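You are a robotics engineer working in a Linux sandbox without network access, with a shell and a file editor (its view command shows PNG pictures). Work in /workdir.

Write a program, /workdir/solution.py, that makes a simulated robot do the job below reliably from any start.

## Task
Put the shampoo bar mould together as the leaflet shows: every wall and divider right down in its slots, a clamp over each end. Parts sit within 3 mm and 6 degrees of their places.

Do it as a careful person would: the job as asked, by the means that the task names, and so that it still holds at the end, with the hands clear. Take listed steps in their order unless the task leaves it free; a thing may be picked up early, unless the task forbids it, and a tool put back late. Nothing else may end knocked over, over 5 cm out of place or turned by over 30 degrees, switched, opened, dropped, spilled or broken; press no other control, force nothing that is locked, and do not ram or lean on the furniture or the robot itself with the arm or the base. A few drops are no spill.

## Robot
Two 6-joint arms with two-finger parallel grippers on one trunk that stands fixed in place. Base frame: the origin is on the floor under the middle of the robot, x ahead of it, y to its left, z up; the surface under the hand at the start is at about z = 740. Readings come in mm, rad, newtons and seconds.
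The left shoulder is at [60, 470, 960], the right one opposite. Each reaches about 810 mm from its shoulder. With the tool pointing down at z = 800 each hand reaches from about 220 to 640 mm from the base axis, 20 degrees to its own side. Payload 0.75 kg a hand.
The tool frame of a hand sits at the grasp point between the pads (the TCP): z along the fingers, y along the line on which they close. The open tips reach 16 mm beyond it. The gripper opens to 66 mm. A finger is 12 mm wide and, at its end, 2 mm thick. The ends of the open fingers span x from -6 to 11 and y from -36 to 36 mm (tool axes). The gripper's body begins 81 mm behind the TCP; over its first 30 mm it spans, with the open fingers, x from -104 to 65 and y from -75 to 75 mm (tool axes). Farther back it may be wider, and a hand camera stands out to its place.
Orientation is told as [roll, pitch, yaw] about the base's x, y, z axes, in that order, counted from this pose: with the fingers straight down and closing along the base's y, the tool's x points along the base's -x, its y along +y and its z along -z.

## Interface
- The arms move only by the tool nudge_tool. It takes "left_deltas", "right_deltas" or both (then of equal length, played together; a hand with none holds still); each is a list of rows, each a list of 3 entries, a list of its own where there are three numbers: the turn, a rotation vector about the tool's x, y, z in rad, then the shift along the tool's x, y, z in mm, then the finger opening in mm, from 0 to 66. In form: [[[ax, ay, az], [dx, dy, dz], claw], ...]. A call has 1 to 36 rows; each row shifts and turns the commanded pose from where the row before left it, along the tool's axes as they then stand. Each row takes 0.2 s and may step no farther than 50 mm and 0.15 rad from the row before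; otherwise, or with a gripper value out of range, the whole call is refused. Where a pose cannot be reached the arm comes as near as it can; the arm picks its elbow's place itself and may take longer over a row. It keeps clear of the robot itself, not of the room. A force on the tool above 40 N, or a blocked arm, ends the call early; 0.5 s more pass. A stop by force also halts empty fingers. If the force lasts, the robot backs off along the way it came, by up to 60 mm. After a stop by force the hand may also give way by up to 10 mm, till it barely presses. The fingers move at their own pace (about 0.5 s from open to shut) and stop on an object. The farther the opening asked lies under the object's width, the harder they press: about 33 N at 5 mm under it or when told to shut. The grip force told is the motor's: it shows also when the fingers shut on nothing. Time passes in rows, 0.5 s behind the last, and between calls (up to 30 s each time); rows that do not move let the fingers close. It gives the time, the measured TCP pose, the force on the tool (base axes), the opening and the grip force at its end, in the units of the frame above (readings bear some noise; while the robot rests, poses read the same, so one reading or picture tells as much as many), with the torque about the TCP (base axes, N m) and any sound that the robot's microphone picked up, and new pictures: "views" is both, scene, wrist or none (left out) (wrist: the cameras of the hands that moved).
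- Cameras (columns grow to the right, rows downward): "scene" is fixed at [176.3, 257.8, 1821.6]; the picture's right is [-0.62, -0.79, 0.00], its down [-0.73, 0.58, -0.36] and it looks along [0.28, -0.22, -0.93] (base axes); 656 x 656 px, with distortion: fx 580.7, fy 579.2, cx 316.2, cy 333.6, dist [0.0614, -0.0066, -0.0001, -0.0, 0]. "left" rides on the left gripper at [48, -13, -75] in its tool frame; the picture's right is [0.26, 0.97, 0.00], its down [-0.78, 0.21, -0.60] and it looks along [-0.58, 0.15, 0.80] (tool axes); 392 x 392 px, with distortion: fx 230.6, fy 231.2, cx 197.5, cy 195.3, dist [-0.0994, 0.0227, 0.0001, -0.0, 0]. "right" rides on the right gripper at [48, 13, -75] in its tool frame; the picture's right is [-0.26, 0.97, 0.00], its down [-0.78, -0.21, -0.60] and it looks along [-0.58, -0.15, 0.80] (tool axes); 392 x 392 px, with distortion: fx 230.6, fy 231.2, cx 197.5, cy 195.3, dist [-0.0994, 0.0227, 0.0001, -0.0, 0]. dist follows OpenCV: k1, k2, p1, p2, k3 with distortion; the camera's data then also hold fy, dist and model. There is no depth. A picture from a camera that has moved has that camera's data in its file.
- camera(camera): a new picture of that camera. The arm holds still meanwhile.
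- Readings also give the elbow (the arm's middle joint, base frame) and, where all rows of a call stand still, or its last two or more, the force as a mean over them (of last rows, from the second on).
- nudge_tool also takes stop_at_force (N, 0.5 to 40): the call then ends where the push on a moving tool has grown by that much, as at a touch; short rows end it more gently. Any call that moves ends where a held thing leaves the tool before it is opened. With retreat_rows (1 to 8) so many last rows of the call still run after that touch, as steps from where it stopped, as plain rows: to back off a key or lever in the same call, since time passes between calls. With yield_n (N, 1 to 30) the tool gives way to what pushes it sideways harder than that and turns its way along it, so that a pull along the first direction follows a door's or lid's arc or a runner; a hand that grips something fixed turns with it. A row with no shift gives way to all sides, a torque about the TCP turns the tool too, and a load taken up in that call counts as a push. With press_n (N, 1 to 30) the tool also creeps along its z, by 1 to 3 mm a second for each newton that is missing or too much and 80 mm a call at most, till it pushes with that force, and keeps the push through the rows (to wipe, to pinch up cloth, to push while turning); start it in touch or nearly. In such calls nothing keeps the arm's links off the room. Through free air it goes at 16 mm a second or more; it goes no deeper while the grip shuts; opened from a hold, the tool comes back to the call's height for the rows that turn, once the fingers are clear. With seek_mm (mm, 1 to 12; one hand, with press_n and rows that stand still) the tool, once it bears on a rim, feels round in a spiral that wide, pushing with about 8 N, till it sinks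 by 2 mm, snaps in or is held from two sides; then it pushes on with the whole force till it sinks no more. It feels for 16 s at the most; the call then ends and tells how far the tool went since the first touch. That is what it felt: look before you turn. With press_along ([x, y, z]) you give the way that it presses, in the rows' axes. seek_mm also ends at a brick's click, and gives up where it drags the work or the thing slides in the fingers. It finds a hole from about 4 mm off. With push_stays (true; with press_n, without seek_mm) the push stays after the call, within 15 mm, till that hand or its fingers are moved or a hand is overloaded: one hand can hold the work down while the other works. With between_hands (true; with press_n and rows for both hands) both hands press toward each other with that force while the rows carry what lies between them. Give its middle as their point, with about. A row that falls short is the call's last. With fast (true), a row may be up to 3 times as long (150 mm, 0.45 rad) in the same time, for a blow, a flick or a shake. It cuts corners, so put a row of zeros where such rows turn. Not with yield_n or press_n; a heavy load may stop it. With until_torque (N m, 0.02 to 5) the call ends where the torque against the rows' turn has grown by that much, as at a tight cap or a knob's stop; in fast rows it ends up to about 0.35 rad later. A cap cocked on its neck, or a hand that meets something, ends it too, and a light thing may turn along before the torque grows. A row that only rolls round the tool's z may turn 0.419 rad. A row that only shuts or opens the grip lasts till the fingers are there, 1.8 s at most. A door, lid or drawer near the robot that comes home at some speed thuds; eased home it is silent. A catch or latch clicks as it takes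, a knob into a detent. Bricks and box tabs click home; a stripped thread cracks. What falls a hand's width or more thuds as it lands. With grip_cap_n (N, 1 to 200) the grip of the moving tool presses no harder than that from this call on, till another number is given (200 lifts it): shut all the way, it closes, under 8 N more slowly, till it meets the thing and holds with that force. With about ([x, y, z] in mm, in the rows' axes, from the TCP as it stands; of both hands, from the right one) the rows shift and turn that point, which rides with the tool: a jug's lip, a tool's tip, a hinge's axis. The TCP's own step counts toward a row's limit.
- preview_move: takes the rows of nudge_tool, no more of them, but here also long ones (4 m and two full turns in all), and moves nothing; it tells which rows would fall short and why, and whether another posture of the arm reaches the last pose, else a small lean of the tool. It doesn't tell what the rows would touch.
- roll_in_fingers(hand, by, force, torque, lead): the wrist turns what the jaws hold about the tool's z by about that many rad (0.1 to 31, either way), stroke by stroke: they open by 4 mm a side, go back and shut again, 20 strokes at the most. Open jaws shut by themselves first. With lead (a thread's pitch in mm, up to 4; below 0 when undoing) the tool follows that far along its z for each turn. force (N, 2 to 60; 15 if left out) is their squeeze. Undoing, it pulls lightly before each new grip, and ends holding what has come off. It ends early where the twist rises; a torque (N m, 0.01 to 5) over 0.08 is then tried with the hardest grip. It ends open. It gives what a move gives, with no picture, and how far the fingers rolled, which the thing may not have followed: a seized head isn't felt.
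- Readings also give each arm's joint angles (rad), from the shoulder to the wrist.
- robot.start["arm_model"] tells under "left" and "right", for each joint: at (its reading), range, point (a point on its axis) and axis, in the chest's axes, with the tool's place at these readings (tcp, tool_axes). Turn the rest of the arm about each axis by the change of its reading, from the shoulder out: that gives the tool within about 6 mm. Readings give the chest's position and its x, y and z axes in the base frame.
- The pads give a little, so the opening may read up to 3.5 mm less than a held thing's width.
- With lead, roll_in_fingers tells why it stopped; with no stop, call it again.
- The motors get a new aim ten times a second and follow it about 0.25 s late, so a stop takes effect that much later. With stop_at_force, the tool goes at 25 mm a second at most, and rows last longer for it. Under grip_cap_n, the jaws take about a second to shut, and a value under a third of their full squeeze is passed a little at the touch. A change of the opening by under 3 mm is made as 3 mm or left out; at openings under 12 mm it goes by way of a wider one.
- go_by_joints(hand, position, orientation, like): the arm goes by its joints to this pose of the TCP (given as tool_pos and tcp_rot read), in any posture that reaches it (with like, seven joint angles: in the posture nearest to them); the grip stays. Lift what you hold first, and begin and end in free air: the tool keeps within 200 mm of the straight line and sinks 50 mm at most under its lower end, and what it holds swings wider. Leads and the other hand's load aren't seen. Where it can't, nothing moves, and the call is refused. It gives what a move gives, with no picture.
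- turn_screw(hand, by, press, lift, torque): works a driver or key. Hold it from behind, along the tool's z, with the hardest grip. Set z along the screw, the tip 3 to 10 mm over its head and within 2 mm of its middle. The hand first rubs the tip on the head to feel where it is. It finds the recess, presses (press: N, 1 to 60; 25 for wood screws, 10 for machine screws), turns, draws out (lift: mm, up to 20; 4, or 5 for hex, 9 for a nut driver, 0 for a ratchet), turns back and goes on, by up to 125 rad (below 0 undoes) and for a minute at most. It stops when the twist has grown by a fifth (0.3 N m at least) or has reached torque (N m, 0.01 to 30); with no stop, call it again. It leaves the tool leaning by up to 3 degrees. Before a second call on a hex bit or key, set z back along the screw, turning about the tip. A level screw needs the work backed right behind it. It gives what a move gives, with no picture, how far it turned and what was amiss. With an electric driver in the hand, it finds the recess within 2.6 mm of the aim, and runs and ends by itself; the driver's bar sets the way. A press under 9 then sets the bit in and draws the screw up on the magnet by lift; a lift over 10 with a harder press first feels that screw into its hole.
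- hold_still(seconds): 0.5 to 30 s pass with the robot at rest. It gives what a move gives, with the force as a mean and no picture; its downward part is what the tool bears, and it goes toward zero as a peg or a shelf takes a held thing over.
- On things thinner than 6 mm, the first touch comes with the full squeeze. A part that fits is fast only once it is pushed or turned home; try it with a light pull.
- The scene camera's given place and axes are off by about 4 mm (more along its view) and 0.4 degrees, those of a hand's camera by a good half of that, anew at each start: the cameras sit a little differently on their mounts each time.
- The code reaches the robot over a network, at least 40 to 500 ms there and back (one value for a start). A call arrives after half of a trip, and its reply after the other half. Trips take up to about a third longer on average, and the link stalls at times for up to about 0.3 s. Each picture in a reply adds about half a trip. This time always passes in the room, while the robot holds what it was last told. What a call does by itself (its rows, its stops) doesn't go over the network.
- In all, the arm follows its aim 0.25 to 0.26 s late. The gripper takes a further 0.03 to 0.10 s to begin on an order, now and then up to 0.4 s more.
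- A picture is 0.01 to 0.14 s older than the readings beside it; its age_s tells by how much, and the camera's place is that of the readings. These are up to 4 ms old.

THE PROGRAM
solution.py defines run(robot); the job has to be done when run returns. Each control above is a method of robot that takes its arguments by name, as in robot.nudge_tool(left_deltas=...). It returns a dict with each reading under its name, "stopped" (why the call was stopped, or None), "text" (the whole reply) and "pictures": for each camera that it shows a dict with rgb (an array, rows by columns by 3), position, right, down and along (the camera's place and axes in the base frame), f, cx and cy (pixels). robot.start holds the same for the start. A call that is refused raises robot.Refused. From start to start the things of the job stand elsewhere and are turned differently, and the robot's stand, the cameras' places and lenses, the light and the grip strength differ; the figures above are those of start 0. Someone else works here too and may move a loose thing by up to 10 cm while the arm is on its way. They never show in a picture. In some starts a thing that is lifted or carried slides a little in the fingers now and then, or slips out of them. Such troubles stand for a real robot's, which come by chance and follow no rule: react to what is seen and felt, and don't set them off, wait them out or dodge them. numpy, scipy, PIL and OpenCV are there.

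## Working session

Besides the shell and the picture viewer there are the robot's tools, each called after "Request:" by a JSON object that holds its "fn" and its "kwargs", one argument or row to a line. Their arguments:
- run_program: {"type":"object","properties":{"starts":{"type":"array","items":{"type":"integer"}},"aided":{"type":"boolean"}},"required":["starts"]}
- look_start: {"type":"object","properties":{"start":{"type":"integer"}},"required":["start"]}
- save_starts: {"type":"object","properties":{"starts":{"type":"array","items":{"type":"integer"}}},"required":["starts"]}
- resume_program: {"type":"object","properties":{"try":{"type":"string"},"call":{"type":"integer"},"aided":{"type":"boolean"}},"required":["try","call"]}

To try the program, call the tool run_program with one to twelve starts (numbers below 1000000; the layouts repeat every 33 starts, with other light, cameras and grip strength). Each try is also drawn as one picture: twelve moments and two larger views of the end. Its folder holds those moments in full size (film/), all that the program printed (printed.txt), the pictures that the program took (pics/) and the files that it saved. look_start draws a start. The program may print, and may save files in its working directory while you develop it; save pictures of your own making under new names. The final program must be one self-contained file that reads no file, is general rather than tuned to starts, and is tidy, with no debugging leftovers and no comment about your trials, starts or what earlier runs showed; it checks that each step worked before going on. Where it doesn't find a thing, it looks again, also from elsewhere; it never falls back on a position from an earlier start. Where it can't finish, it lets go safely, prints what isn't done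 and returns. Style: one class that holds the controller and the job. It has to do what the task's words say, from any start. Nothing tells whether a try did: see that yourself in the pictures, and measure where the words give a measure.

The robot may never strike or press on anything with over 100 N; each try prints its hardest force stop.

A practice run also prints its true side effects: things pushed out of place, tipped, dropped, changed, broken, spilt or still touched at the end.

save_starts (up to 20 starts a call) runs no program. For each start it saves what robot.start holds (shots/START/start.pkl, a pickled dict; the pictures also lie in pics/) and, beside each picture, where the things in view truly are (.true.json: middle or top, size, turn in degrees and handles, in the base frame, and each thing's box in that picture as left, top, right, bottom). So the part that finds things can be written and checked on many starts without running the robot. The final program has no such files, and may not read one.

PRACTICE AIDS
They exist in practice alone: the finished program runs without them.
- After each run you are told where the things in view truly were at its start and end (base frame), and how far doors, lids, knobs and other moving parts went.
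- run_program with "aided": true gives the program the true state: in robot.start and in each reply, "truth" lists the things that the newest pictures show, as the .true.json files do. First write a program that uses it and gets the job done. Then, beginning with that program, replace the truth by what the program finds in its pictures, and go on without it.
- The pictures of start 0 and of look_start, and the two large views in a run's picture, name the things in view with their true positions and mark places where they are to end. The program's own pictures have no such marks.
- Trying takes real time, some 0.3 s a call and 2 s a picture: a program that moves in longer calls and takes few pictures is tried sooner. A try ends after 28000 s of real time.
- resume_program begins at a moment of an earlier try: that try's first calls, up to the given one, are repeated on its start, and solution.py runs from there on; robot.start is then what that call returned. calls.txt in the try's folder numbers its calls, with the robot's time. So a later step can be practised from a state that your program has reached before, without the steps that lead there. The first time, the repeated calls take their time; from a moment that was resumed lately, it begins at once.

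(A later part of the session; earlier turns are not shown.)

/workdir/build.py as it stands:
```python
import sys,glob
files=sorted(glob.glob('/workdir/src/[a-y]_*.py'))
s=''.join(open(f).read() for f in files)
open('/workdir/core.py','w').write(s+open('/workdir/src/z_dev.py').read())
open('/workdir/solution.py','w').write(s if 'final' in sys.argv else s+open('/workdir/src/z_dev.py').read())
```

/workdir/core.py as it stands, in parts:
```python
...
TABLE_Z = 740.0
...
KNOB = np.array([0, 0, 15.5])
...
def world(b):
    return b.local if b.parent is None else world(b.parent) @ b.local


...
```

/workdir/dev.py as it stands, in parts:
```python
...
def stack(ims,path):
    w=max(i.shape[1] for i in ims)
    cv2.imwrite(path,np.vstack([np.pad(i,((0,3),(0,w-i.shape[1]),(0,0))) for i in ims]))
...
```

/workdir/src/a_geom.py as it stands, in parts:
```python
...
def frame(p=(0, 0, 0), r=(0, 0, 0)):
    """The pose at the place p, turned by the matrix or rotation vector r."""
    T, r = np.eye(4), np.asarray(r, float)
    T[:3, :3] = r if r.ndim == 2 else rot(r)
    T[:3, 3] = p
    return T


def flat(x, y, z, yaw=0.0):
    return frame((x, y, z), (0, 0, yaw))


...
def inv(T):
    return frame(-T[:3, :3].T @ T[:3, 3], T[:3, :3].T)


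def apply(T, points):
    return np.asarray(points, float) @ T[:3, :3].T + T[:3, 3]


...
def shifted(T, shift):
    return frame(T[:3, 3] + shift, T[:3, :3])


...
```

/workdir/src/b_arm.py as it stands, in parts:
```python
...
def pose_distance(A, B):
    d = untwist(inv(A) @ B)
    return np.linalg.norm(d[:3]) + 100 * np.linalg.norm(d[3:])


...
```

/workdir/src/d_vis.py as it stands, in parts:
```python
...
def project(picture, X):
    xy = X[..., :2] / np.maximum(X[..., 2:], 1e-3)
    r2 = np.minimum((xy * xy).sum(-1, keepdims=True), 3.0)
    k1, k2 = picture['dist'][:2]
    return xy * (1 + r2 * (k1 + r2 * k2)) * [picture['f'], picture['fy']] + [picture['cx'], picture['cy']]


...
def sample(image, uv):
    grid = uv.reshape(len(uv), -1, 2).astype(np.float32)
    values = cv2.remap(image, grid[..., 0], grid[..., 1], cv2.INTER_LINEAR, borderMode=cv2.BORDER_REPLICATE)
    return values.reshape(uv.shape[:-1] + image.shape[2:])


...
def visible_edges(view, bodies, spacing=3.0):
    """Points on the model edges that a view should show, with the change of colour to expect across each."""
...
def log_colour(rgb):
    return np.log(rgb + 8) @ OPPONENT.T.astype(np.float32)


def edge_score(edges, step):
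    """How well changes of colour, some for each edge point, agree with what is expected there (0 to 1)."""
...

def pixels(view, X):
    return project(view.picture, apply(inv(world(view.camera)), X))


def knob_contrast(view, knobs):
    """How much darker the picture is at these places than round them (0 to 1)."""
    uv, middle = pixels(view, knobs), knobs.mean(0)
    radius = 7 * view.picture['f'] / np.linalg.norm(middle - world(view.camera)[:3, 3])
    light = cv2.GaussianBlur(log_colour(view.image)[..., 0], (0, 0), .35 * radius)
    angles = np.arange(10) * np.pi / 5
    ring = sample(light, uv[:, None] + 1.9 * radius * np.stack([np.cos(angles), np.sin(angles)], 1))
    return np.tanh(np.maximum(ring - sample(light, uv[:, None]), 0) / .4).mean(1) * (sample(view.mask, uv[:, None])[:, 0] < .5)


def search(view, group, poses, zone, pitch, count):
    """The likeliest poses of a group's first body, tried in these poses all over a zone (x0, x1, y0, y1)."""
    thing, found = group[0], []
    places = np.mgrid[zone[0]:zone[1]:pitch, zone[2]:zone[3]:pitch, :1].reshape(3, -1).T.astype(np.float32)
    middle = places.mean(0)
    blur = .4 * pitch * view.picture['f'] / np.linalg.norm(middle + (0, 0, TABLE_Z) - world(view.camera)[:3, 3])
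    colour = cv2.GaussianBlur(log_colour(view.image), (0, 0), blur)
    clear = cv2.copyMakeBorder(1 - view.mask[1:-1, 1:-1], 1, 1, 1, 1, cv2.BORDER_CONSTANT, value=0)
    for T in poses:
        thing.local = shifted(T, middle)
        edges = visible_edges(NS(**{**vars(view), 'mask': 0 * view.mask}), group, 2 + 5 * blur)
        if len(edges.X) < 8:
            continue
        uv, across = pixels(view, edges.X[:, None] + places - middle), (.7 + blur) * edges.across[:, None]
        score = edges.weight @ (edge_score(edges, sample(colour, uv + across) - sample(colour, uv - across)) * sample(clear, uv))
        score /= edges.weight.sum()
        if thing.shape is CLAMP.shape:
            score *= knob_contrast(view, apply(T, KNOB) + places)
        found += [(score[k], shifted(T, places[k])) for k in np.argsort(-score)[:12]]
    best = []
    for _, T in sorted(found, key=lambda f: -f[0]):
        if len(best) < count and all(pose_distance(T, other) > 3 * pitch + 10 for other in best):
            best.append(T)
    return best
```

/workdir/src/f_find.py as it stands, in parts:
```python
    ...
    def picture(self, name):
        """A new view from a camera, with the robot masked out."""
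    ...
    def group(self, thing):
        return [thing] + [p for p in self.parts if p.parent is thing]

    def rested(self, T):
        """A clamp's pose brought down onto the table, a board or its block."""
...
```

```bash
cd /workdir && cat src/f_find.py src/g_job.py src/z_dev.py
```

```text
    # ------------------------------------------------------------ finding

    def picture(self, name):
        """A new view from a camera, with the robot masked out."""
        self.reading = {**self.reading, **self.robot.camera(camera=name)}
        picture = self.reading['pictures'][name]
        if name in HANDS:
            arm, opening = self.arms[name], self.reading[name + '_width']
            arm.tool.local, arm.tool.shape = self.pose(name), gripper(opening)
            return make_view(picture, arm.camera, name, opening)
        view = make_view(picture, body(None, camera_pose(picture)))
        for *middle, radius in np.vstack([arm_balls(hand, self.pose(hand)) for hand in HANDS]):
            size = radius * picture['f'] / np.linalg.norm(middle - world(view.camera)[:3, 3])
            cv2.circle(view.mask, pixels(view, middle).round().astype(int).tolist(), int(size), 1, -1)
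        return view

    def bodies(self):
        return [self.base, *self.boards.values(), *self.parts]

    def tools(self):
        return [arm.tool for arm in self.arms.values()]

    def group(self, thing):
        return [thing] + [p for p in self.parts if p.parent is thing]

    def rested(self, T):
        """A clamp's pose brought down onto the table, a board or its block."""
        lying, s = abs(T[2, 1]) > 0.7, np.linspace(-65, 65, 27)
        T = flat(T[0, 3], T[1, 3], 0, yaw_of(T)) @ frame(r=(np.sign(T[2, 1]) * np.pi / 2 * lying, 0, 0))
        sky = T[:3, 3] + (0, 0, 1e5)
        rays = apply(T, np.outer(s, (1, 0, 0))) - sky
        ground = np.maximum(sky[2] + cast(sky, rays, [b for b in self.boards.values() if b.found])[0] * rays[:, 2], TABLE_Z)
        pitches = np.linspace(-0.25, 0.25, 51)
        heights = (ground + (7 if lying else np.where(np.abs(s) > 62, 23, -4)) + np.outer(pitches, s)).max(1)
        k = np.argmin(heights + np.abs(pitches))
        return frame((T[0, 3], T[1, 3], heights[k]), rot(pitches[k] * np.cross((0, 0, 1), T[:3, 0])) @ T[:3, :3])

    def find(self, view, thing):
        """Searches a view for the base, a board or a clamp, and tells whether it is there."""
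        group, before, tried = self.group(thing), thing.local, []
        others = [b for b in self.bodies() if not rides_on(b, thing) and root(b).found]
        near, far = sorted(SIDE.get(thing.hand, 0) * np.array([60, 620]))
        if thing is self.base:
            poses = [flat(0, 0, TABLE_Z, yaw) for yaw in np.arange(0, np.pi * (1 + (len(group) > 1)), 0.09)]
            guesses = search(view, group, poses, (260, 720, -220, 260), 10, 4)
        elif thing.shape is PARTS_BOARD:
            poses = [flat(0, 0, TABLE_Z, yaw - np.pi / 2) for yaw in np.arange(-0.56, 0.57, 0.07)]
            guesses = search(view, group, poses, (400, 720, near, far), 8, 4)
        else:
            view = NS(**{**vars(view), 'mask': view.mask.copy()})
            for b in others:
                if b.shape is not PARTS_BOARD:
                    outline = cv2.convexHull(pixels(view, apply(world(b), b.shape.points)).round().astype(np.int32))
                    cv2.fillPoly(view.mask, [outline], 1)
            poses = ([flat(0, 0, TABLE_Z + 27, yaw) for yaw in np.arange(0, np.pi, 0.1)]
                     + [flat(0, 0, TABLE_Z + 10, yaw) @ frame(r=(np.pi / 2, 0, 0)) for yaw in np.arange(0, 2 * np.pi, 0.1)])
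            guesses = [self.rested(T) for T in search(view, group, poses, (240, 620, near, far), 4, 8)]
        for T in guesses:
            thing.local = T
            fit([view], group, [(thing, level_freedom(thing, 8, 0.06))], (8, 4, 3))
            seen, hits = sum(b.seen for b in group), sum(b.hits for b in group)
            merit = hits / (seen + 20)
            if thing.shape is CLAMP.shape:
                merit *= knob_contrast(view, apply(thing.local, [KNOB]))[0] ** 0.5
            tried.append((merit * 0.6 ** sum(pose_distance(thing.local, miss) < 25 for miss in thing.missed), thing.local))
        merit, T = max(tried, key=lambda t: t[0], default=(0, before))
        self.tried = tried
        thing.found = merit > 0.45
        thing.local, thing.doubt = T if thing.found else before, 5.0
        return thing.found

    # ------------------------------------------------------------ looking

    def look(self, hands, focus, slip=1.0):
        """Takes pictures with these hands and fits the hands and the things near the focus to them."""
        views = [self.picture(hand) for hand in hands]
        near = [b for b in self.bodies() if np.linalg.norm((world(b) - world(focus))[:3, 3]) < 260]
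        near += [b.parent for b in near if b.parent is not None and not any(b.parent is n for n in near + self.tools())]
        near = list({id(b): b for b in near}.values())
        free, doubt = [], 0.0
        for hand in hands:
            arm = self.arms[hand]
            way = min([pose_distance(s[0], arm.tool.local) for s in arm.sightings[-1:]], default=1e3)
            known = min([pose_distance(s[0], arm.tool.local) for s in arm.sightings], default=1e3)
            spread = min(7, 0.8 + 0.02 * known + min(2.5, 0.03 * way))
            free.append((arm.tool, np.repeat([spread, 0.005 * spread if arm.sightings else 0.06], 3)))
            doubt = max(doubt, spread)
        for b in near:
            if b.parent is None:
                free.append((b, b.doubt * np.array([1, 1, 0, 0, 0, 0.012])))
            elif any(b.parent is tool for tool in self.tools()):
                free.append((b, (2 * slip, 1.0, 2 * slip, 0.008, 0.025 * slip, 0.008)))
            elif b is focus or b.parent is self.base:
                free.append((b, (0.5, 0.3, 0.1, 0.004, 0, 0.002)))
        reaches = (40, 16, 6, 3) if doubt > 3 else (20, 8, 4, 3) if doubt > 2 or slip > 1 else (8, 4, 3)
        fit(views, near + self.tools(), free, reaches)
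        for b in near:
            if b.parent is None and rides_on(focus, b):
                b.doubt = 0.7
        for hand in hands:
            arm, read = self.arms[hand], self.read_pose(hand)
            arm.shift, arm.turn = arm.tool.local[:3, 3] - read[:3, 3], arm.tool.local[:3, :3] @ read[:3, :3].T
            arm.sightings.append((arm.tool.local, arm.shift, arm.turn))
        return views, near

    def watch_pose(self, hand, target, others):
        """A pose from which this hand sees the target past its fingertips, clear of the other hand's poses."""
        camera, options = self.arms[hand].camera.local, []
        theirs = np.vstack([apply(T, HAND_BALLS[:, :3]) for T in others])
        radii = HAND_BALLS[:, 3:] + np.tile(HAND_BALLS[:, 3], len(others))
        for lean, distance in itertools.product((0.3, 0.45, 0.6, 0.75, 0.9), range(190, 380, 10)):
            T = flat(0, 0, 0, bearing(hand, frame(target))) @ hold((0, 0, 0), lean)
            T = shifted(T, target - apply(T @ camera, distance * np.array([0.05 * SIDE[hand], -0.38, 0.92])))
            room = (np.linalg.norm(apply(T, HAND_BALLS[:, :3])[:, None] - theirs, axis=2) - radii).min()
            faults = max(0, 25 - room) + max(0, 862 - T[2, 3]) + 200 * max(0, 0.08 - joint_room(self.joints(hand, T)))
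            options.append((distance + 20 * faults + 80 * lean, T))
        return min(options, key=lambda o: o[0])[1]

    # ------------------------------------------------------------ the base

    def work_place(self):
        """Where the base is within easy reach of both arms and clear of everything else."""
        places = [flat(x, y, TABLE_Z, yaw) for x in (360, 375, 390) for y in range(-40, 90, 10) for yaw in (-0.85, -0.95)]
        return min(places, key=lambda T: 0.25 * T[0, 3] + 0.15 * abs(T[1, 3]) - min(self.room_round_base(T), 35))

    def room_round_base(self, T):
        others = [*self.boards.values(), *[p for p in self.parts if p.parent is None]]
        outline = np.vstack([apply(inv(T) @ world(b), b.shape.points[::5]) for b in others])
        beyond = np.abs(outline[:, :2]) - (135, 78)
        return (np.linalg.norm(np.maximum(beyond, 0), axis=1) + np.minimum(beyond.max(1), 0)).min()

    def base_route(self, goal):
        """Poses that take the base to the goal with the most room to spare."""
        start = world(self.base)
        turn, routes = wrap(yaw_of(goal) - yaw_of(start)), []
        for early, aside, part in itertools.product((0, 0.25, 0.5, 0.75), (-30, -15, 0, 15, 30), (0, 0.3, 0.7, 1)):
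            x, y = (start[:2, 3] * (1 - early) + goal[:2, 3] * early) + (0, aside)
            middle = flat(x, y, TABLE_Z, yaw_of(start) + part * turn)
            route = [blend(A, B, k / 4) for A, B in ((start, middle), (middle, goal)) for k in range(1, 5)]
            room = min(min(map(self.room_round_base, route)), 15)
            routes.append((room - 0.05 * (pose_distance(start, middle) + pose_distance(middle, goal)), route))
        return max(routes, key=lambda r: r[0])[1]

    def draw_base_near(self):
        """Takes the base by a rim and slides it to where both arms work well."""
        hand, goal = 'left', self.work_place()
        if abs(wrap(yaw_of(world(self.base)) - yaw_of(goal))) > np.pi / 2:
            self.base.local = self.base.local @ flat(0, 0, 0, np.pi)
        grips = [(hold((-offset, s * RIM_AT, 17), lean), abs(lean - 0.2) + 0.006 * offset)
                 for s in (-1, 1) for offset in (0, 20, 40, 70) for lean in (0.1, 0.2, 0.3, 0.45, 0.6)]
        grip, _ = min(grips, key=lambda g: g[1] + max(strain(self.joints(hand, T @ g[0])) for T in (world(self.base), goal)))
        self.travel(hand, self.within_reach(hand, shifted(world(self.base) @ grip, (0, 0, 130))))
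        self.look([hand], self.base)
        self.glide(hand, shifted(world(self.base) @ grip, (0, 0, 35)), step=15)
        self.look([hand], self.base)
        self.arms[hand].claw = RIM_WIDTH + 8
        self.settle(hand, shifted(world(self.base) @ grip, (0, 0, 14)), within=0.9)
        self.slide(hand, (0, 0, -14))
        self.set_claw(hand, 0.0)
        self.drag(hand, self.base, self.base_route(goal))
        self.set_claw(hand, RIM_WIDTH + 7)
        self.glide(hand, shifted(self.pose(hand), (0, 0, 25)), free=False)
        self.arms[hand].claw = 66.0
        self.glide(hand, shifted(self.pose(hand), (0, 0, 100)), step=20)
        self.look([hand], self.base)

    def drag(self, hand, thing, route):
        """Slides a gripped thing along a route, leading by as much as the arm and the grip give."""
        grip, lead = inv(world(thing)) @ self.pose(hand), np.zeros(6)
        for T in route + route[-1:] * 2:
            goal, held = T @ grip, inv(self.pose(hand)) @ world(thing)
            self.glide(hand, frame(goal[:3, 3] + lead[:3], rot(lead[3:]) @ goal[:3, :3]), step=6, free=False)
            at = self.pose(hand) @ held
            thing.local, thing.doubt = flat(at[0, 3], at[1, 3], TABLE_Z, yaw_of(at)), 5.0
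            self.look([hand], thing)
            miss = np.r_[(goal - world(thing) @ grip)[:2, 3], 0, 0, 0, wrap(yaw_of(T) - yaw_of(world(thing)))]
            lead = np.clip(lead + 0.7 * miss, *np.outer((-1, 1), (35, 35, 0, 0, 0, 0.35)))
        self.glide(hand, blend(self.pose(hand), world(thing) @ grip, 0.7), free=False)
        thing.doubt = 5.0

    # ------------------------------------------------------------ the parts

    def plan(self, hand, part, seats):
        """The easiest way to take a part from where it stands to one of these poses on the base."""
        kind, options = part.kind, []
        foot = apply(world(part), (0, 0, -kind.height / 2))
        toward = np.sign(world(part)[:3, 1] @ (foot - shoulder(hand))) * world(part)[:3, 0]
        for seat, flip, lean, offset in itertools.product(seats, (0, np.pi), np.radians(range(-24, 37, 6)), kind.offsets):
            grip = flat(0, 0, 0, flip) @ hold((-offset, 0, kind.height / 2 - kind.grip), lean)
            T = world(self.base) @ seat @ grip
            cost = 1.2 * abs(lean - 0.3) + 0.008 * abs(offset - 10) + 0.5 * (lean < 0)
            cost += max(strain(self.joints(hand, shifted(T, (0, 0, z)))) for z in (0, kind.depth + 15))
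            for tilt in np.radians(range(0, 16, 1)) if cost < 50 else ():
                taken = turned(foot, toward * tilt) @ world(part)
                if joint_room(self.joints(hand, taken @ grip)) > 0:
                    options.append(NS(cost=cost + 14 * tilt + 200 * max(0, tilt - 0.12), seat=seat, grip=grip, tilt=tilt,
                                      lean=inv(world(part)) @ taken, near_end=-np.cos(flip)))
                    break
        return min(options, key=lambda o: o.cost, default=None)

    def pick(self, hand, part, seats):
        arm = self.arms[hand]
        arm.claw = 66.0
        plan = self.plan(hand, part, seats)
        self.look([hand], part)
        first, plan = plan, self.plan(hand, part, seats)
        if pose_distance(first.grip, plan.grip) > 80:
            self.travel(hand, self.within_reach(hand, shifted(world(part) @ plan.lean @ plan.grip, (0, 0, 65))))
            self.look([hand], part)
        goal = world(part) @ plan.lean @ plan.grip
        arm.claw = min(66.0, part.kind.thick + 22 + 100 * plan.tilt)
        self.glide(hand, self.within_reach(hand, shifted(goal, (0, 0, 30))), step=12)
        self.settle(hand, goal, within=1.2, tries=3)
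        self.set_claw(hand, 0.0)
        held = untwist(inv(plan.grip) @ inv(inv(self.pose(hand)) @ world(part) @ plan.lean))
        part.parent, part.local, arm.held = arm.tool, inv(plan.grip @ twist(held * [1, 0, 1, 0, 1, 0])), part
        self.glide(hand, self.within_reach(hand, shifted(self.pose(hand), (0, 0, 32))), step=6, free=False)
        return plan

    def entry(self, part, plan, rise):
        """The part's pose with its first corner rise mm above the slots, on the slanted way into them."""
        kind, seat = part.kind, world(self.base) @ plan.seat
        lead = kind.leads[0] - rise * (kind.leads[1] - kind.leads[0]) / STAGGER
        corner = (plan.near_end * kind.length / 2, 0, -kind.height / 2)
        return seat @ frame((plan.near_end * lead, 0, kind.depth + rise)) @ turned(corner, (0, plan.near_end * STAGGER / kind.length, 0))

    def insert(self, hand, part, plan):
        kind, other = part.kind, OTHER[hand]
        corners = np.array([(s * kind.length / 2, 0, -kind.height / 2) for s in (-1, 1)])
        self.travel(hand, self.entry(part, plan, 18) @ inv(part.local))
        self.look([other, hand], part, slip=2)
        self.settle(hand, self.entry(part, plan, 8) @ inv(part.local), within=1.2, tries=2)
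        self.look([other, hand], part, slip=0.3)
        way = (self.entry(part, plan, -STAGGER) - self.entry(part, plan, 4))[:3, 3]
        self.settle(hand, self.entry(part, plan, 4) @ inv(part.local), way / 10, apply(part.local, corners))
        self.note('entry', hand, part, plan)
        self.slide(hand, way, (0, 0, -3.5))
        self.note('entered', hand, part, plan)
        seat = world(self.base) @ plan.seat
        upright = shifted(seat, (0, 0, max(0, kind.depth - 20)))
        self.glide(hand, upright @ inv(part.local), shifted(seat, (0, 0, -7)) @ inv(part.local), step=4, free=False)
        self.note('down', hand, part, plan)
        self.slide(hand, (0, 0, 6))
        self.look([other, hand], part, slip=1)
        self.note('seen', hand, part, plan)
        self.set_claw(hand, kind.thick + 14)
        attach(part, self.base)
        part.local, self.arms[hand].held = plan.seat, None
        self.glide(hand, shifted(self.pose(hand), (0, 0, 35)), free=False)

    def note(self, *_):
        pass

    def fit_part(self, hand, part, seats):
        plan = self.plan(hand, part, seats)
        self.arms[hand].claw = 66.0
        self.travel(hand, self.within_reach(hand, shifted(world(part) @ plan.lean @ plan.grip, (0, 0, 65))))
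        goal = world(self.base) @ plan.seat
        watch = self.watch_pose(OTHER[hand], apply(goal, (0, 0, part.kind.depth - part.kind.height / 2)), [shifted(goal @ plan.grip, (0, 0, z)) for z in (0, 45, 90)])
        self.arms[OTHER[hand]].claw = 66.0
        if pose_distance(watch, self.pose(OTHER[hand])) > 25:
            self.travel(OTHER[hand], watch)
        self.insert(hand, part, self.pick(hand, part, seats))

    def build(self):
        for hand in HANDS:
            self.park(hand)
        self.survey()
        self.draw_base_near()
        for hand, kind, seats in STEPS:
            waiting = [p for p in self.parts if p.kind is kind and p.parent is not self.base and p.hand == hand]
            later = [s for h, k, s in STEPS if k is kind and h == hand and s is not seats]
            def cost(p):
                plans = [self.plan(hand, p, seats)]
                if len(waiting) == 2:
                    plans.append(self.plan(hand, waiting[p is waiting[0]], later[-1]))
                return sum(99 if plan is None else plan.cost for plan in plans)
            self.fit_part(hand, min(waiting, key=cost), seats)
        for hand in HANDS:
            self.park(hand)


def run(robot):
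    MouldBuilder(robot).build()

# ======== dev only
import time, pickle, traceback, builtins
LOG = [None]
def print(*a, **k): builtins.print(*a, file=LOG[0], flush=True, **k)
np.set_printoptions(precision=1, suppress=True, linewidth=200)
def F(v, n=1): return '[' + ' '.join('%.*f' % (n, x) for x in np.ravel(v)) + ']'
NAMES = {id(SIDE_WALL): 'side', id(END_WALL): 'end', id(LONG_DIVIDER): 'long', id(SHORT_DIVIDER): 'short', id(CLAMP): 'clamp'}
def name_of(b):
    return NAMES[id(b.kind)] if hasattr(b, 'kind') else 'base' if b.shape is BASE else 'board' if b.shape is PARTS_BOARD else 'tool'
def draw(view, bodies, text='', sc=1.5):
    im = cv2.resize(view.picture['rgb'][..., ::-1], None, fx=sc, fy=sc, interpolation=cv2.INTER_CUBIC)
    e = visible_edges(view, bodies)
    if len(e.X) > 2:
        o, s = match_edges(view, e, 3)
        for u, h in zip((e.uv + .5) * sc - .5, ((np.abs(o) < 1.3) & (s > .15)).any(1)):
            im[int(round(u[1])), int(round(u[0]))] = (0, 255, 0) if h else (0, 0, 255)
    cv2.putText(im, text, (4, 14), 0, 0.45, (0, 255, 255), 1)
    return im

TRUE_NAMES = dict(side='mould side', end='mould end', long='long divider', short='short divider', clamp='mould clamp')
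import io
def shared():
    d = dict(BASE=BASE, PARTS_BOARD=PARTS_BOARD)
    for n in ('SIDE_WALL', 'END_WALL', 'LONG_DIVIDER', 'SHORT_DIVIDER', 'CLAMP'):
        d[n] = globals()[n]; d[n + '.shape'] = globals()[n].shape
    return d
def dumps(x):
    ids = {id(v): n for n, v in shared().items()}
    f = io.BytesIO(); p = pickle.Pickler(f); p.persistent_id = lambda o: ids.get(id(o))
    x[0].pop('last', None)
    p.dump(x); return f.getvalue()
def loads(b):
    p = pickle.Unpickler(io.BytesIO(b)); p.persistent_load = lambda n: shared()[n]
    return p.load()

class Dev(MouldBuilder):
    shot = 0
    taken = {}
    truths = []
    def survey(self):
        self.picture('scene')
        truth = {}
        for t in self.reading['truth']:
            truth.setdefault(t['name'], []).append(t)
        t = truth['mould base'][0]
        self.base = body(BASE, flat(*t['centre'][:2], TABLE_Z, np.radians(t['yaw'])), doubt=4.0)
        for hand, name, x in (('left', 'long divider', 0), ('right', 'mould end', 0)):
            ts = truth[name]
            c = np.mean([t['centre'] for t in ts], 0)
            yaw = wrap(np.radians(ts[0]['yaw']) + np.pi / 2, np.pi) - np.pi / 2
            self.boards[hand] = b = body(PARTS_BOARD, flat(*c[:2], TABLE_Z, yaw) @ frame((0, -100, 0)), doubt=4.0)
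            self.parts += [body(k.shape, flat(x, y, 9 + k.height / 2), b, kind=k, hand=hand) for k, x, y in HOLDERS[hand]]
        for t in truth['mould clamp']:
            self.parts.append(body(CLAMP.shape, flat(*t['centre'], np.radians(t['yaw'])), None, doubt=4.0, kind=CLAMP, hand='left' if t['centre'][1] > 0 else 'right'))
    def send(self, hand, commands):
        ok = super().send(hand, commands)
        if not ok: print('  !! stop', hand, self.reading['stopped'], [l for l in self.reading['text'].split('\n') if 'reach' in l or 'stop' in l.lower()], F(self.pose(hand)[:3, 3]))
        return ok
    def picture(self, name):
        view = super().picture(name)
        self.taken[name] = view.picture
        self.truths += self.reading.get('truth') or []
        return view
    def true_miss(self, focus):
        """estimated minus true place of the focus, relative to what it is measured against, in the focus's axes"""
        def find(b, names):
            c = [t for t in self.truths if t['name'] == names]
            return min(c, key=lambda t: np.linalg.norm(np.array(t['centre']) - world(b)[:3, 3]), default=None)
        if not hasattr(focus, 'kind'):
            t = find(focus, 'mould base')
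            return '' if t is None else 'abs ' + F(world(focus)[:2, 3] - t['centre'][:2]) + ' yaw %.0f true %.0f' % (np.degrees(yaw_of(world(focus))), t['yaw'])
        t = find(focus, TRUE_NAMES[name_of(focus)])
        if t is None: return ''
        d = world(focus)[:3, 3] - t['centre']
        if any(focus.parent is x for x in self.tools()) or focus.parent is self.base:
            tb = find(self.base, 'mould base')
            if tb is not None:
                return 'rel ' + F(world(focus)[:3, :3].T @ (d - (world(self.base)[:3, 3] + (0, 0, 12) - tb['centre'])))
        return 'abs ' + F(d)
    def look(self, hands, focus, **k):
        t = time.process_time()
        before = {h: self.pose(h) for h in hands}
        self.shot += 1
        state = dumps(({n: v for n, v in self.__dict__.items() if n not in ('robot', 'taken', 'reading', 'truths')}, hands, focus, k))
        self.taken, self.truths = {}, []
        result = super().look(hands, focus, **k)
        views, near = result[:2]
        if type(self.robot).__name__ != 'Fake':
            pickle.dump((state, {n: v for n, v in self.reading.items() if n != 'pictures'}, {n: {**p, 'rgb': cv2.imencode('.png', p['rgb'])[1]} for n, p in self.taken.items()}, self.truths), open('look_%03d.pkl' % self.shot, 'wb'))
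        for h, v in zip(hands, views):
            a = self.arms[h]
            q = inverse(h, self.read_pose(h))
            print('  look %d %s shift %s jump %s %s q %s' % (self.shot, h, F((self.pose(h) - self.read_pose(h))[:3, 3]), F((self.pose(h) - before[h])[:3, 3]), F(np.degrees(rotvec(self.pose(h)[:3, :3] @ before[h][:3, :3].T))), F(q, 2)))
        print('     ', ' '.join('%s%s %d/%d' % ('*' * (b is focus), name_of(b), b.hits, b.seen) for b in near if b.seen), '%.1fs' % (time.process_time() - t), self.true_miss(focus))
        self.last = views, near
        return result
    def note(self, tag, hand, part, plan):
        k = part.kind; rel = inv(world(self.base) @ plan.seat) @ world(part)
        c = np.array([(s * plan.near_end * k.length / 2, 0, -k.height / 2) for s in (1, -1)])
        d = (apply(rel, c) - c) * [plan.near_end, 1, 1]
        print('  %-8s near %s far %s roll %.1f F %s w %.1f slip %s' % (tag, F(d[0]), F(d[1]), np.degrees(rotvec(rel[:3, :3])[0]), F(self.reading[hand + '_contact_force']), self.reading[hand + '_width'], F(untwist(plan.grip @ part.local) * [1, 1, 1, 57, 57, 57])))
    def pick(self, hand, part, seats):
        print('== pick', hand, name_of(part), F(world(part)[:3, 3]), 't', self.reading['time_s'])
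        plan = super().pick(hand, part, seats)
        print('  plan cost %.2f tilt %.0f lean %.0f tips %s q %s w %.1f' % (plan.cost, np.degrees(plan.tilt), np.degrees(np.arcsin(plan.grip[2, 0])), F(apply(plan.grip, (0, 0, 16))), F(self.joints(hand, world(self.base) @ plan.seat @ plan.grip), 2), self.reading[hand + '_width']))
        return plan
    def drag(self, hand, thing, route):
        print('== drag', F(world(thing)[:2, 3]), '%.0f' % np.degrees(yaw_of(world(thing))), '->', F(route[-1][:2, 3]), '%.0f' % np.degrees(yaw_of(route[-1])), 'room', F([self.room_round_base(T) for T in route], 0), 'w', self.reading[hand + '_width'])
        super().drag(hand, thing, route)
        print('   now', F(world(thing)[:2, 3]), '%.0f' % np.degrees(yaw_of(world(thing))))

def run(robot):
    LOG[0] = open('log.txt', 'w')
    Dev(robot).build()
```

View /workdir/start0/pics/000_scene.png

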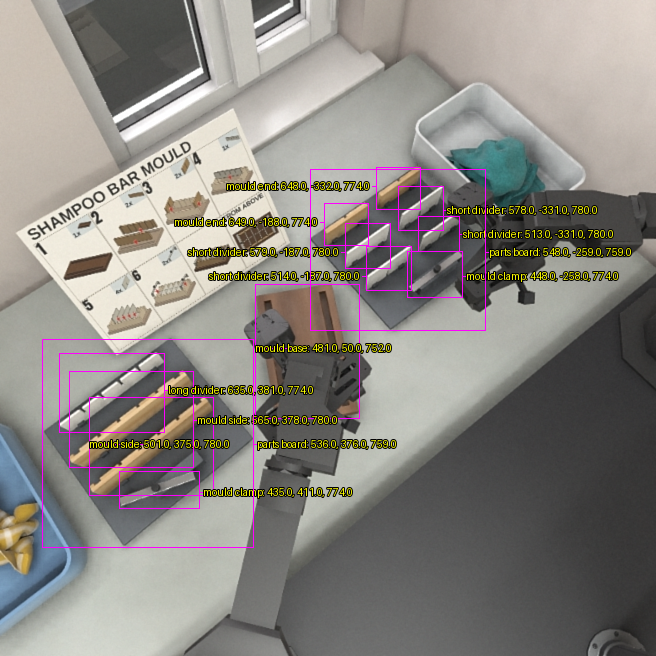

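```bash
cd /workdir && cat tfind.py dd.py sm.py replay.py zoom.py mont.py; ls runs; ls shots/1 shots/1/pics
```

```text
from dd import *
import sys,time
class R:
    def __init__(s,st): s.start=st
    def camera(s,camera): return {'pictures':{camera:s.start['pictures'][camera]}}
def judge(m,v,tr,n):
    out='%2d '%n
    for thing in [m.base,*m.boards.values(),*m.parts[:2]]:
        t0=time.process_time(); ok=m.find(v,thing); dt=time.process_time()-t0
        name={id(BASE):'mould base',id(PARTS_BOARD):'parts board'}.get(id(thing.shape),'mould clamp')
        c=[t for t in tr if t['name']==name and (thing.hand is None or t['centre'][1]*SIDE[thing.hand]>0)]
        if name=='parts board':
            e=[t for t in tr if t['name']==('long divider' if thing.hand=='left' else 'mould end')]
            if len(e)==(1 if thing.hand=='left' else 2):
                y=wrap(np.radians(e[0]['yaw'])+np.pi/2,np.pi)-np.pi/2
                c=[dict(centre=apply(flat(*np.mean([t['centre'] for t in e],0),y),(0,-100,0)),yaw=e[0]['yaw'])]
        tt=sorted(m.tried,key=lambda t:-t[0]); T=tt[0][1]
        if not c: out+=' | ?        %.2f     '%tt[0][0]; continue
        c=c[0]; err=lambda T:np.linalg.norm(T[:2,3]-c['centre'][:2]); dy=np.degrees(wrap(yaw_of(T)-np.radians(c['yaw']),np.pi))
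        hid=sample(v.mask,pixels(v,apply(flat(*c['centre'][:2],765,np.radians(c['yaw'])),np.outer(np.linspace(-1,1,9),(60,0,0))))[None]).mean()
        wrong=max([s for s,U in tt if err(U)>25],default=0)
        bad=err(T)>18 or abs(dy)>5 or (name=='mould clamp' and (abs(T[2,1])>.7)!=(c['tilt']>45))
        out+=' |%s%3.0f %3.0f h%.0f %.2f/%.2f'%('X' if bad and ok else '-' if not ok else ' ',err(T),dy,hid*9,tt[0][0],wrong)
    print(out,'%.1f'%dt)
if __name__=='__main__':
  for n in map(int,sys.argv[1:]):
    v,tr,st=shot(n); m=MouldBuilder(R(st)); judge(m,m.picture('scene'),tr,n)
import pickle, json, glob, numpy as np, cv2
from core import *
def shot(n):
    st = pickle.load(open('/workdir/shots/%d/start.pkl' % n, 'rb'))
    tr = json.load(open(glob.glob('/workdir/shots/%d/pics/*scene.true.json' % n)[0]))
    tr = tr if isinstance(tr, list) else tr.get('things', tr)
    p = st['pictures']['scene']
    return make_view(p, body(None, camera_pose(p))), tr, st
def ortho(view, xs, ys, z):
    X = np.stack([*np.meshgrid(xs, ys, indexing='ij'), np.full((len(xs), len(ys)), z)], -1)
    return sample(view.image, project(view.picture, apply(inv(world(view.camera)), X)))
def grid(ims, cols):
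    ims = list(ims)
    while len(ims) % cols: ims.append(np.zeros_like(ims[0]))
    return np.vstack([np.hstack(ims[i:i + cols]) for i in range(0, len(ims), cols)])
import sys,glob,re
# short view of a log: sm.py run start
f=glob.glob('runs/%03d_start%s/log.txt'%(int(sys.argv[1]),sys.argv[2]))[0]
n=0
for l in open(f):
    l=l.rstrip()
    m=re.match(r'  look (\d+)',l)
    if m: n=m.group(1); continue
    m=re.search(r'\*(\w+ \d+/\d+).*?\ds (.*)',l)
    if m: print('    L%s %s %s'%(n,m.group(1),m.group(2))); continue
    print(re.sub(r' q \[.*?\]','',l)[:150])
"""replay saved looks offline: python replay.py run_dir n1 n2 ... -> v/m.png"""
import sys, pickle, glob, cv2, numpy as np
import core
from core import *
class Fake:
    replay = True
    def __init__(s, pics, truth): s.pics, s.truth = pics, truth
    def camera(s, camera):
        p = s.pics[camera]
        return {'pictures': {camera: {**p, 'rgb': cv2.imdecode(p['rgb'], 1)}}, 'truth': s.truth}
def load(run, n):
    state, reading, pics, truth = pickle.load(open('%s/look_%03d.pkl' % (run, n), 'rb'))
    d, hands, focus, k = loads(state)
    m = Dev.__new__(Dev); m.__dict__.update(d); m.reading = reading; m.robot = Fake(pics, truth); m.shot = n - 1
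    return m, hands, focus, k
def grid(ims, cols):
    while len(ims) % cols: ims.append(np.zeros_like(ims[0]))
    return np.vstack([np.hstack(ims[i:i + cols]) for i in range(0, len(ims), cols)])
def rundir(a): return 'runs/%03d_start%s' % (int(a.split(':')[0]), a.split(':')[1])
if __name__ == '__main__':
    run, ims = rundir(sys.argv[1]), []
    for n in sys.argv[2:]:
        m, hands, focus, k = load(run, int(n))
        m.look(hands, focus, **k)
        views, near = m.last
        ims += [draw(v, near + m.tools(), '%s %s' % (n, h), 1.25 * 392 / v.mask.shape[0]) for h, v in zip(hands, views)]
    cv2.imwrite('v/m.png', grid(ims, min(3, len(ims)) if len(ims) != 4 else 2))
"""zoom.py run:start n[l|r] ...: crops round the focus with model edges"""
import sys
from replay import *
def crop(v, near, focus, text, size=440, edges=True):
    P = project(v.picture, apply(inv(world(v.camera)) @ world(focus), focus.shape.points))
    P = P[(P > 0).all(1) & (P < v.mask.shape[0]).all(1)]
    c, r = (P.min(0) + P.max(0)) / 2, max(np.ptp(P, axis=0).max() / 2 + 12, 30); sc = size / (2 * r)
    M = np.array([[sc, 0, size / 2 - sc * c[0]], [0, sc, size / 2 - sc * c[1]]])
    im = cv2.warpAffine(v.picture['rgb'][..., ::-1].copy(), M, (size, size), flags=cv2.INTER_CUBIC)
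    e = visible_edges(v, near)
    if edges and len(e.X) > 2:
        o, s = match_edges(v, e, 3)
        for u, h in zip(e.uv * sc + M[:, 2], ((np.abs(o) < 1.3) & (s > .15)).any(1)):
            cv2.circle(im, tuple(np.round(u).astype(int)), 1, (0, 255, 0) if h else (0, 0, 255), -1)
    cv2.putText(im, text, (4, 14), 0, 0.45, (0, 255, 255), 1)
    return im
if __name__ == '__main__':
    ims = []
    for a in sys.argv[1:]:
        if ':' in a: run = rundir(a); continue
        m, hands, focus, k = load(run, int(a.rstrip('lr')))
        m.look(hands, focus, **k); views, near = m.last
        ims += [crop(v, near + m.tools(), focus, a) for h, v in zip(hands, views) if a[-1] in (h[0], *'0123456789')]
    cv2.imwrite('v/m.png', grid(ims, min(3, len(ims))))
import sys,cv2,numpy as np
# mont.py out scale cols files...   (suffix :r rotates by 180)
out,sc,cols=sys.argv[1],float(sys.argv[2]),int(sys.argv[3])
ims=[]
for f in sys.argv[4:]:
    r=f.endswith(':r'); f=f[:-2] if r else f
    im=cv2.imread(f)
    if r: im=im[::-1,::-1].copy()
    im=cv2.resize(im,(int(392*sc),int(392*sc*im.shape[0]/im.shape[1])),interpolation=cv2.INTER_CUBIC if 392*sc>im.shape[1] else cv2.INTER_AREA)
    cv2.putText(im,f.split('/')[-1][:-4],(4,14),0,0.5,(0,255,255),1)
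    ims.append(im)
while len(ims)%cols: ims.append(np.zeros_like(ims[0]))
cv2.imwrite(out,np.vstack([np.hstack(ims[i:i+cols]) for i in range(0,len(ims),cols)]))
002_start1
004_start0
005_start0
006_start4
007_start5
008_start4
009_start4
010_start6
011_start6
012_start6
013_start4
014_start4
015_start4
016_start4
016_start5
016_start7
017_start4
017_start5
017_start7
shots/1:
pics
start.pkl

shots/1/pics:
000_left.json
000_left.png
000_left.true.json
000_right.json
000_right.png
000_right.true.json
000_scene.json
000_scene.png
000_scene.true.json
```

```bash
cd /workdir && python - <<'E'
import re
s=open('src/d_vis.py').read()
a=s.index("\n\ndef pixels(view, X):")
s=s[:a]+'''
def pixels(view, X):
    return project(view.picture, apply(inv(world(view.camera)), X))


def pixel_size(view, point):
    return np.linalg.norm(point - world(view.camera)[:3, 3]) / view.picture['f']


def raster(zone, pitch, z):
    """Places all over a zone (x0, x1, y0, y1)."""
    return np.mgrid[zone[0]:zone[1]:pitch, zone[2]:zone[3]:pitch, z:z + 1].reshape(3, -1).T.astype(float)


def knob_likeness(view, knobs):
    """How much the picture looks at these places like a black spot among colourless things (0 to 1)."""
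    uv, radius = pixels(view, knobs), 7 / pixel_size(view, knobs.mean(0))
    colour = cv2.GaussianBlur(log_colour(view.image), (0, 0), .35 * radius)
    light = colour[..., 0][view.mask == 0]
    colour -= np.median(colour[view.mask == 0][light >= np.median(light)], 0)
    angles = np.arange(10) * np.pi / 5
    ring = sample(colour, uv[:, None] + 1.9 * radius * np.stack([np.cos(angles), np.sin(angles)], 1))
    spot = sample(colour, uv[:, None])
    contrast = np.tanh(np.maximum(ring[..., 0] - spot[..., 0], 0) / .4).mean(1)
    black = np.clip(-spot[:, 0, 0] - .3, 0, .6) / .6
    hue = np.linalg.norm(ring[..., 1:], axis=2).mean(1) + np.linalg.norm(spot[:, 0, 1:], axis=1)
    return contrast * black * np.clip(1.8 - 2 * hue, 0, 1) * (sample(view.mask, uv[:, None])[:, 0] < .5)


def search(view, group, poses, places, pitch, count, odds=1.0):
    """The likeliest poses of a group's first body, when each of these poses is tried at each of the places."""
    thing, found, middle = group[0], [], places.mean(0)
    blur = .4 * pitch / pixel_size(view, middle)
    colour = cv2.GaussianBlur(log_colour(view.image), (0, 0), blur)
    clear = cv2.copyMakeBorder(1 - view.mask[1:-1, 1:-1], 1, 1, 1, 1, cv2.BORDER_CONSTANT, value=0)
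    for T in poses:
        thing.local = shifted(T, middle)
        edges = visible_edges(NS(**{**vars(view), 'mask': 0 * view.mask}), group, 2 + 5 * blur)
        if len(edges.X) < 8:
            continue
        uv, across = pixels(view, edges.X[:, None] + places - middle), (.7 + blur) * edges.across[:, None]
        score = edge_score(edges, sample(colour, uv + across) - sample(colour, uv - across)) * sample(clear, uv)
        score = odds * (edges.weight @ score) / edges.weight.sum()
        found += [(score[k], shifted(T, places[k])) for k in np.argsort(-score)[:12]]
    best = []
    for _, T in sorted(found, key=lambda f: -f[0]):
        if len(best) < count and all(pose_distance(T, other) > 3 * pitch + 10 for other in best):
            best.append(T)
    return best

'''
open('src/d_vis.py','w').write(s)
s=open('src/f_find.py').read()
s=s.replace("search(view, group, poses, (260, 720, -220, 260), 10, 4)","search(view, group, poses, raster((260, 720, -220, 260), 10, TABLE_Z), 10, 4)")
s=s.replace("search(view, group, poses, (400, 720, near, far), 8, 4)","search(view, group, poses, raster((400, 720, near, far), 8, TABLE_Z), 8, 4)")
s=s.replace("flat(0, 0, TABLE_Z, yaw) for yaw in np.arange(0, np.pi * (1","flat(0, 0, 0, yaw) for yaw in np.arange(0, np.pi * (1").replace("flat(0, 0, TABLE_Z, yaw - np.pi / 2)","flat(0, 0, 0, yaw - np.pi / 2)")
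a=s.index("            poses = ([flat(0, 0, TABLE_Z + 27"); b=s.index("        for T in guesses:")
s=s[:a]+'''            guesses = []
            for roll, z, turn in ((0, 45, np.pi), (np.pi / 2, 10, 2 * np.pi)):
                places = raster((240, 620, near, far), 2.5, TABLE_Z + z)
                likeness = np.concatenate([knob_likeness(view, block) for block in np.array_split(places, 2)])
                best = np.argsort(-likeness)[:400]
                poses = [flat(0, 0, 0, yaw) @ frame(r=(roll, 0, 0)) @ frame(-KNOB) for yaw in np.arange(0, turn, 0.07)]
                guesses += [self.rested(T) for T in search(view, group, poses, places[best], 3, 4, likeness[best] ** 0.5)]
'''+s[b:]
s=s.replace("knob_contrast(view, apply(thing.local, [KNOB]))[0] ** 0.5","knob_likeness(view, apply(thing.local, [KNOB]))[0] ** 0.5")
s=s.replace("size = radius * picture['f'] / np.linalg.norm(middle - world(view.camera)[:3, 3])\n            cv2.circle(view.mask, pixels(view, middle).round().astype(int).tolist(), int(size), 1, -1)","cv2.circle(view.mask, pixels(view, middle).round().astype(int).tolist(), int(radius / pixel_size(view, middle)), 1, -1)")
open('src/f_find.py','w').write(s)
E
python build.py && (python tfind.py $(seq 0 16) > /tmp/a.txt & python tfind.py $(seq 17 32) > /tmp/b.txt; wait; cat /tmp/a.txt /tmp/b.txt)
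```

```text
 0  |-290 -62 h9 0.30/0.30 |  10   0 h0 0.88/0.61 |   3  -0 h0 0.87/0.59 |   7  -1 h0 0.59/0.50 |   4  -0 h0 0.61/0.39 0.8
 1  |   9   0 h0 0.88/0.62 |   8   1 h0 0.89/0.65 |   8   0 h9 0.91/0.37 |-262 -19 h3 0.34/0.34 |   8   1 h1 0.69/0.00 0.9
 2  |   6   0 h0 0.89/0.63 |   8  -0 h0 0.88/0.61 |   5  -0 h0 0.89/0.61 |   6  -1 h0 0.63/0.40 |   4   0 h0 0.70/0.37 0.9
 3  |   5   0 h0 0.92/0.69 |   3  -0 h0 0.86/0.58 |   8  -0 h0 0.85/0.35 |   4   1 h0 0.69/0.48 |   9  -2 h0 0.71/0.46 0.8
 4  |   4   0 h0 0.90/0.60 |   2   0 h0 0.90/0.63 |   4   0 h0 0.92/0.59 |   3   1 h0 0.76/0.39 |   3   0 h0 0.66/0.45 0.8
 5  |   6   1 h0 0.92/0.70 |   9   0 h0 0.92/0.61 |   4   1 h0 0.93/0.48 |   9   1 h0 0.63/0.47 |-119 -86 h9 0.21/0.21 0.8
 6  |   1  -0 h2 0.88/0.59 |   2   0 h0 0.89/0.60 |   2  -0 h7 0.91/0.58 |-282  37 h9 0.18/0.18 |-202 -47 h9 0.33/0.33 0.9
 7  |   9  -0 h0 0.86/0.58 |   8  -0 h0 0.87/0.68 |  11   0 h5 0.84/0.52 |-162  44 h2 0.38/0.38 |X229  -6 h6 0.46/0.46 0.8
 8  |   5   0 h0 0.87/0.66 |   4  -0 h0 0.85/0.60 |   5   0 h0 0.93/0.57 |   5  -1 h3 0.54/0.34 |-242 -86 h9 0.26/0.26 0.8
 9  |   5   0 h0 0.95/0.64 |   7  -1 h8 0.86/0.49 |   2  -0 h1 0.87/0.54 |-376  45 h5 0.40/0.40 |X227  45 h5 0.46/0.46 0.7
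10  |   2   0 h0 0.91/0.70 |   3   0 h0 0.88/0.62 |   1   0 h0 0.91/0.57 |X256  13 h9 0.46/0.46 |X 17   0 h0 0.57/0.30 0.7
11  |   5   1 h0 0.94/0.69 |   3  -0 h9 0.79/0.34 |   7   0 h3 0.90/0.59 |X249 -28 h7 0.45/0.45 |-232  21 h9 0.39/0.39 0.7
12  |  10  -1 h0 0.94/0.62 |  14  -1 h0 0.83/0.59 |   9  -1 h0 0.93/0.43 |  13  -1 h1 0.56/0.17 |-180  36 h9 0.22/0.22 0.6
13  |   4   0 h0 0.91/0.60 |   6   0 h3 0.80/0.63 |   5   0 h1 0.88/0.45 |-327  28 h9 0.26/0.26 |- 75 -78 h8 0.25/0.25 0.7
14  |   1  -0 h0 0.90/0.63 |   1  -1 h1 0.85/0.60 |   2   0 h7 0.89/0.51 |-278 -78 h9 0.41/0.41 |-285  72 h4 0.32/0.32 0.8
15  |   7   0 h0 0.91/0.62 |   9   0 h0 0.89/0.60 |   6   0 h0 0.93/0.62 |X231 -85 h9 0.47/0.47 |-217 -35 h0 0.37/0.37 0.8
16  |   1   0 h0 0.95/0.61 |   3   1 h0 0.90/0.62 |   4   1 h3 0.91/0.53 |   4   1 h0 0.58/0.25 |-213  31 h7 0.42/0.42 0.8
17  |   1   0 h0 0.83/0.59 |   2   0 h0 0.89/0.63 |   2  -0 h0 0.88/0.48 |   2   1 h0 0.55/0.03 |   1  -1 h0 0.69/0.36 0.9
18  |   6  -0 h6 0.92/0.64 |   5   1 h7 0.87/0.53 |   7   0 h0 0.95/0.62 |X177  63 h9 0.47/0.47 |X225  64 h1 0.48/0.48 0.9
19  |-281 -71 h9 0.27/0.27 |  10   0 h0 0.89/0.54 |  12  -0 h0 0.78/0.42 |  12  -0 h0 0.52/0.44 |  11  -0 h0 0.63/0.15 0.8
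20  |-152   0 h6 0.42/0.42 |   7   1 h0 0.83/0.55 |   8   0 h0 0.81/0.56 |- 64 -13 h0 0.31/0.31 |   7   0 h0 0.58/0.45 0.9
21  |   3   0 h3 0.89/0.64 |   3  -0 h0 0.87/0.60 |   4  -0 h0 0.89/0.61 |   4  -1 h0 0.68/0.42 |   4   0 h0 0.67/0.30 0.8
22  |   6   0 h0 0.96/0.67 |   4   1 h0 0.88/0.59 |   8   0 h0 0.87/0.53 |   1  -0 h0 0.56/0.40 |-332  45 h4 0.37/0.37 0.8
23  |   4   0 h0 0.93/0.69 |   3   0 h0 0.88/0.58 |   5  -0 h4 0.92/0.56 |   3  -1 h0 0.69/0.42 |-153 -32 h9 0.35/0.35 0.9
24  |   9   0 h0 0.88/0.58 |  10   0 h0 0.88/0.59 |   9  -0 h0 0.87/0.55 |  10  -0 h0 0.54/0.25 |   9   1 h0 0.51/0.23 0.8
25  |   3   0 h4 0.90/0.57 |   2  -0 h0 0.85/0.57 |   3   0 h0 0.85/0.45 |  15   0 h0 0.57/0.44 |   4   0 h1 0.58/0.36 0.7
26  |   6   1 h7 0.90/0.56 |   9   0 h0 0.87/0.57 |   6   0 h0 0.87/0.48 |   7   2 h2 0.60/0.41 |   6   2 h0 0.66/0.00 0.7
27  |   4   0 h0 0.95/0.70 |   5  -0 h0 0.88/0.66 |   4   1 h0 0.94/0.64 |   5  -1 h1 0.65/0.34 |X226 -35 h7 0.49/0.49 0.8
28  |   4  -0 h0 0.83/0.69 |   5   0 h0 0.85/0.60 |   5  -0 h7 0.90/0.41 |X 21  -1 h2 0.46/0.36 |X 61  53 h8 0.45/0.45 0.7
29  |   9   0 h0 0.95/0.66 |   8  -1 h0 0.87/0.58 |  11  -0 h9 0.91/0.49 |   8  -2 h0 0.63/0.35 |-250  60 h8 0.34/0.34 0.7
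30  |   8   0 h0 0.92/0.65 |   8   0 h0 0.89/0.59 |   9  -1 h4 0.92/0.56 |   8   0 h0 0.57/0.27 |-112 -32 h8 0.39/0.39 0.6
31  |  10  -0 h0 0.84/0.65 |  12   1 h0 0.90/0.64 |   8   1 h0 0.92/0.59 |-222 -81 h3 0.34/0.34 |-238  13 h5 0.44/0.44 0.8
32  |   5  -1 h4 0.91/0.67 |   5   0 h0 0.89/0.62 |   4  -0 h0 0.85/0.55 |   5   1 h0 0.75/0.43 |   4  -0 h0 0.65/0.42 0.8
```

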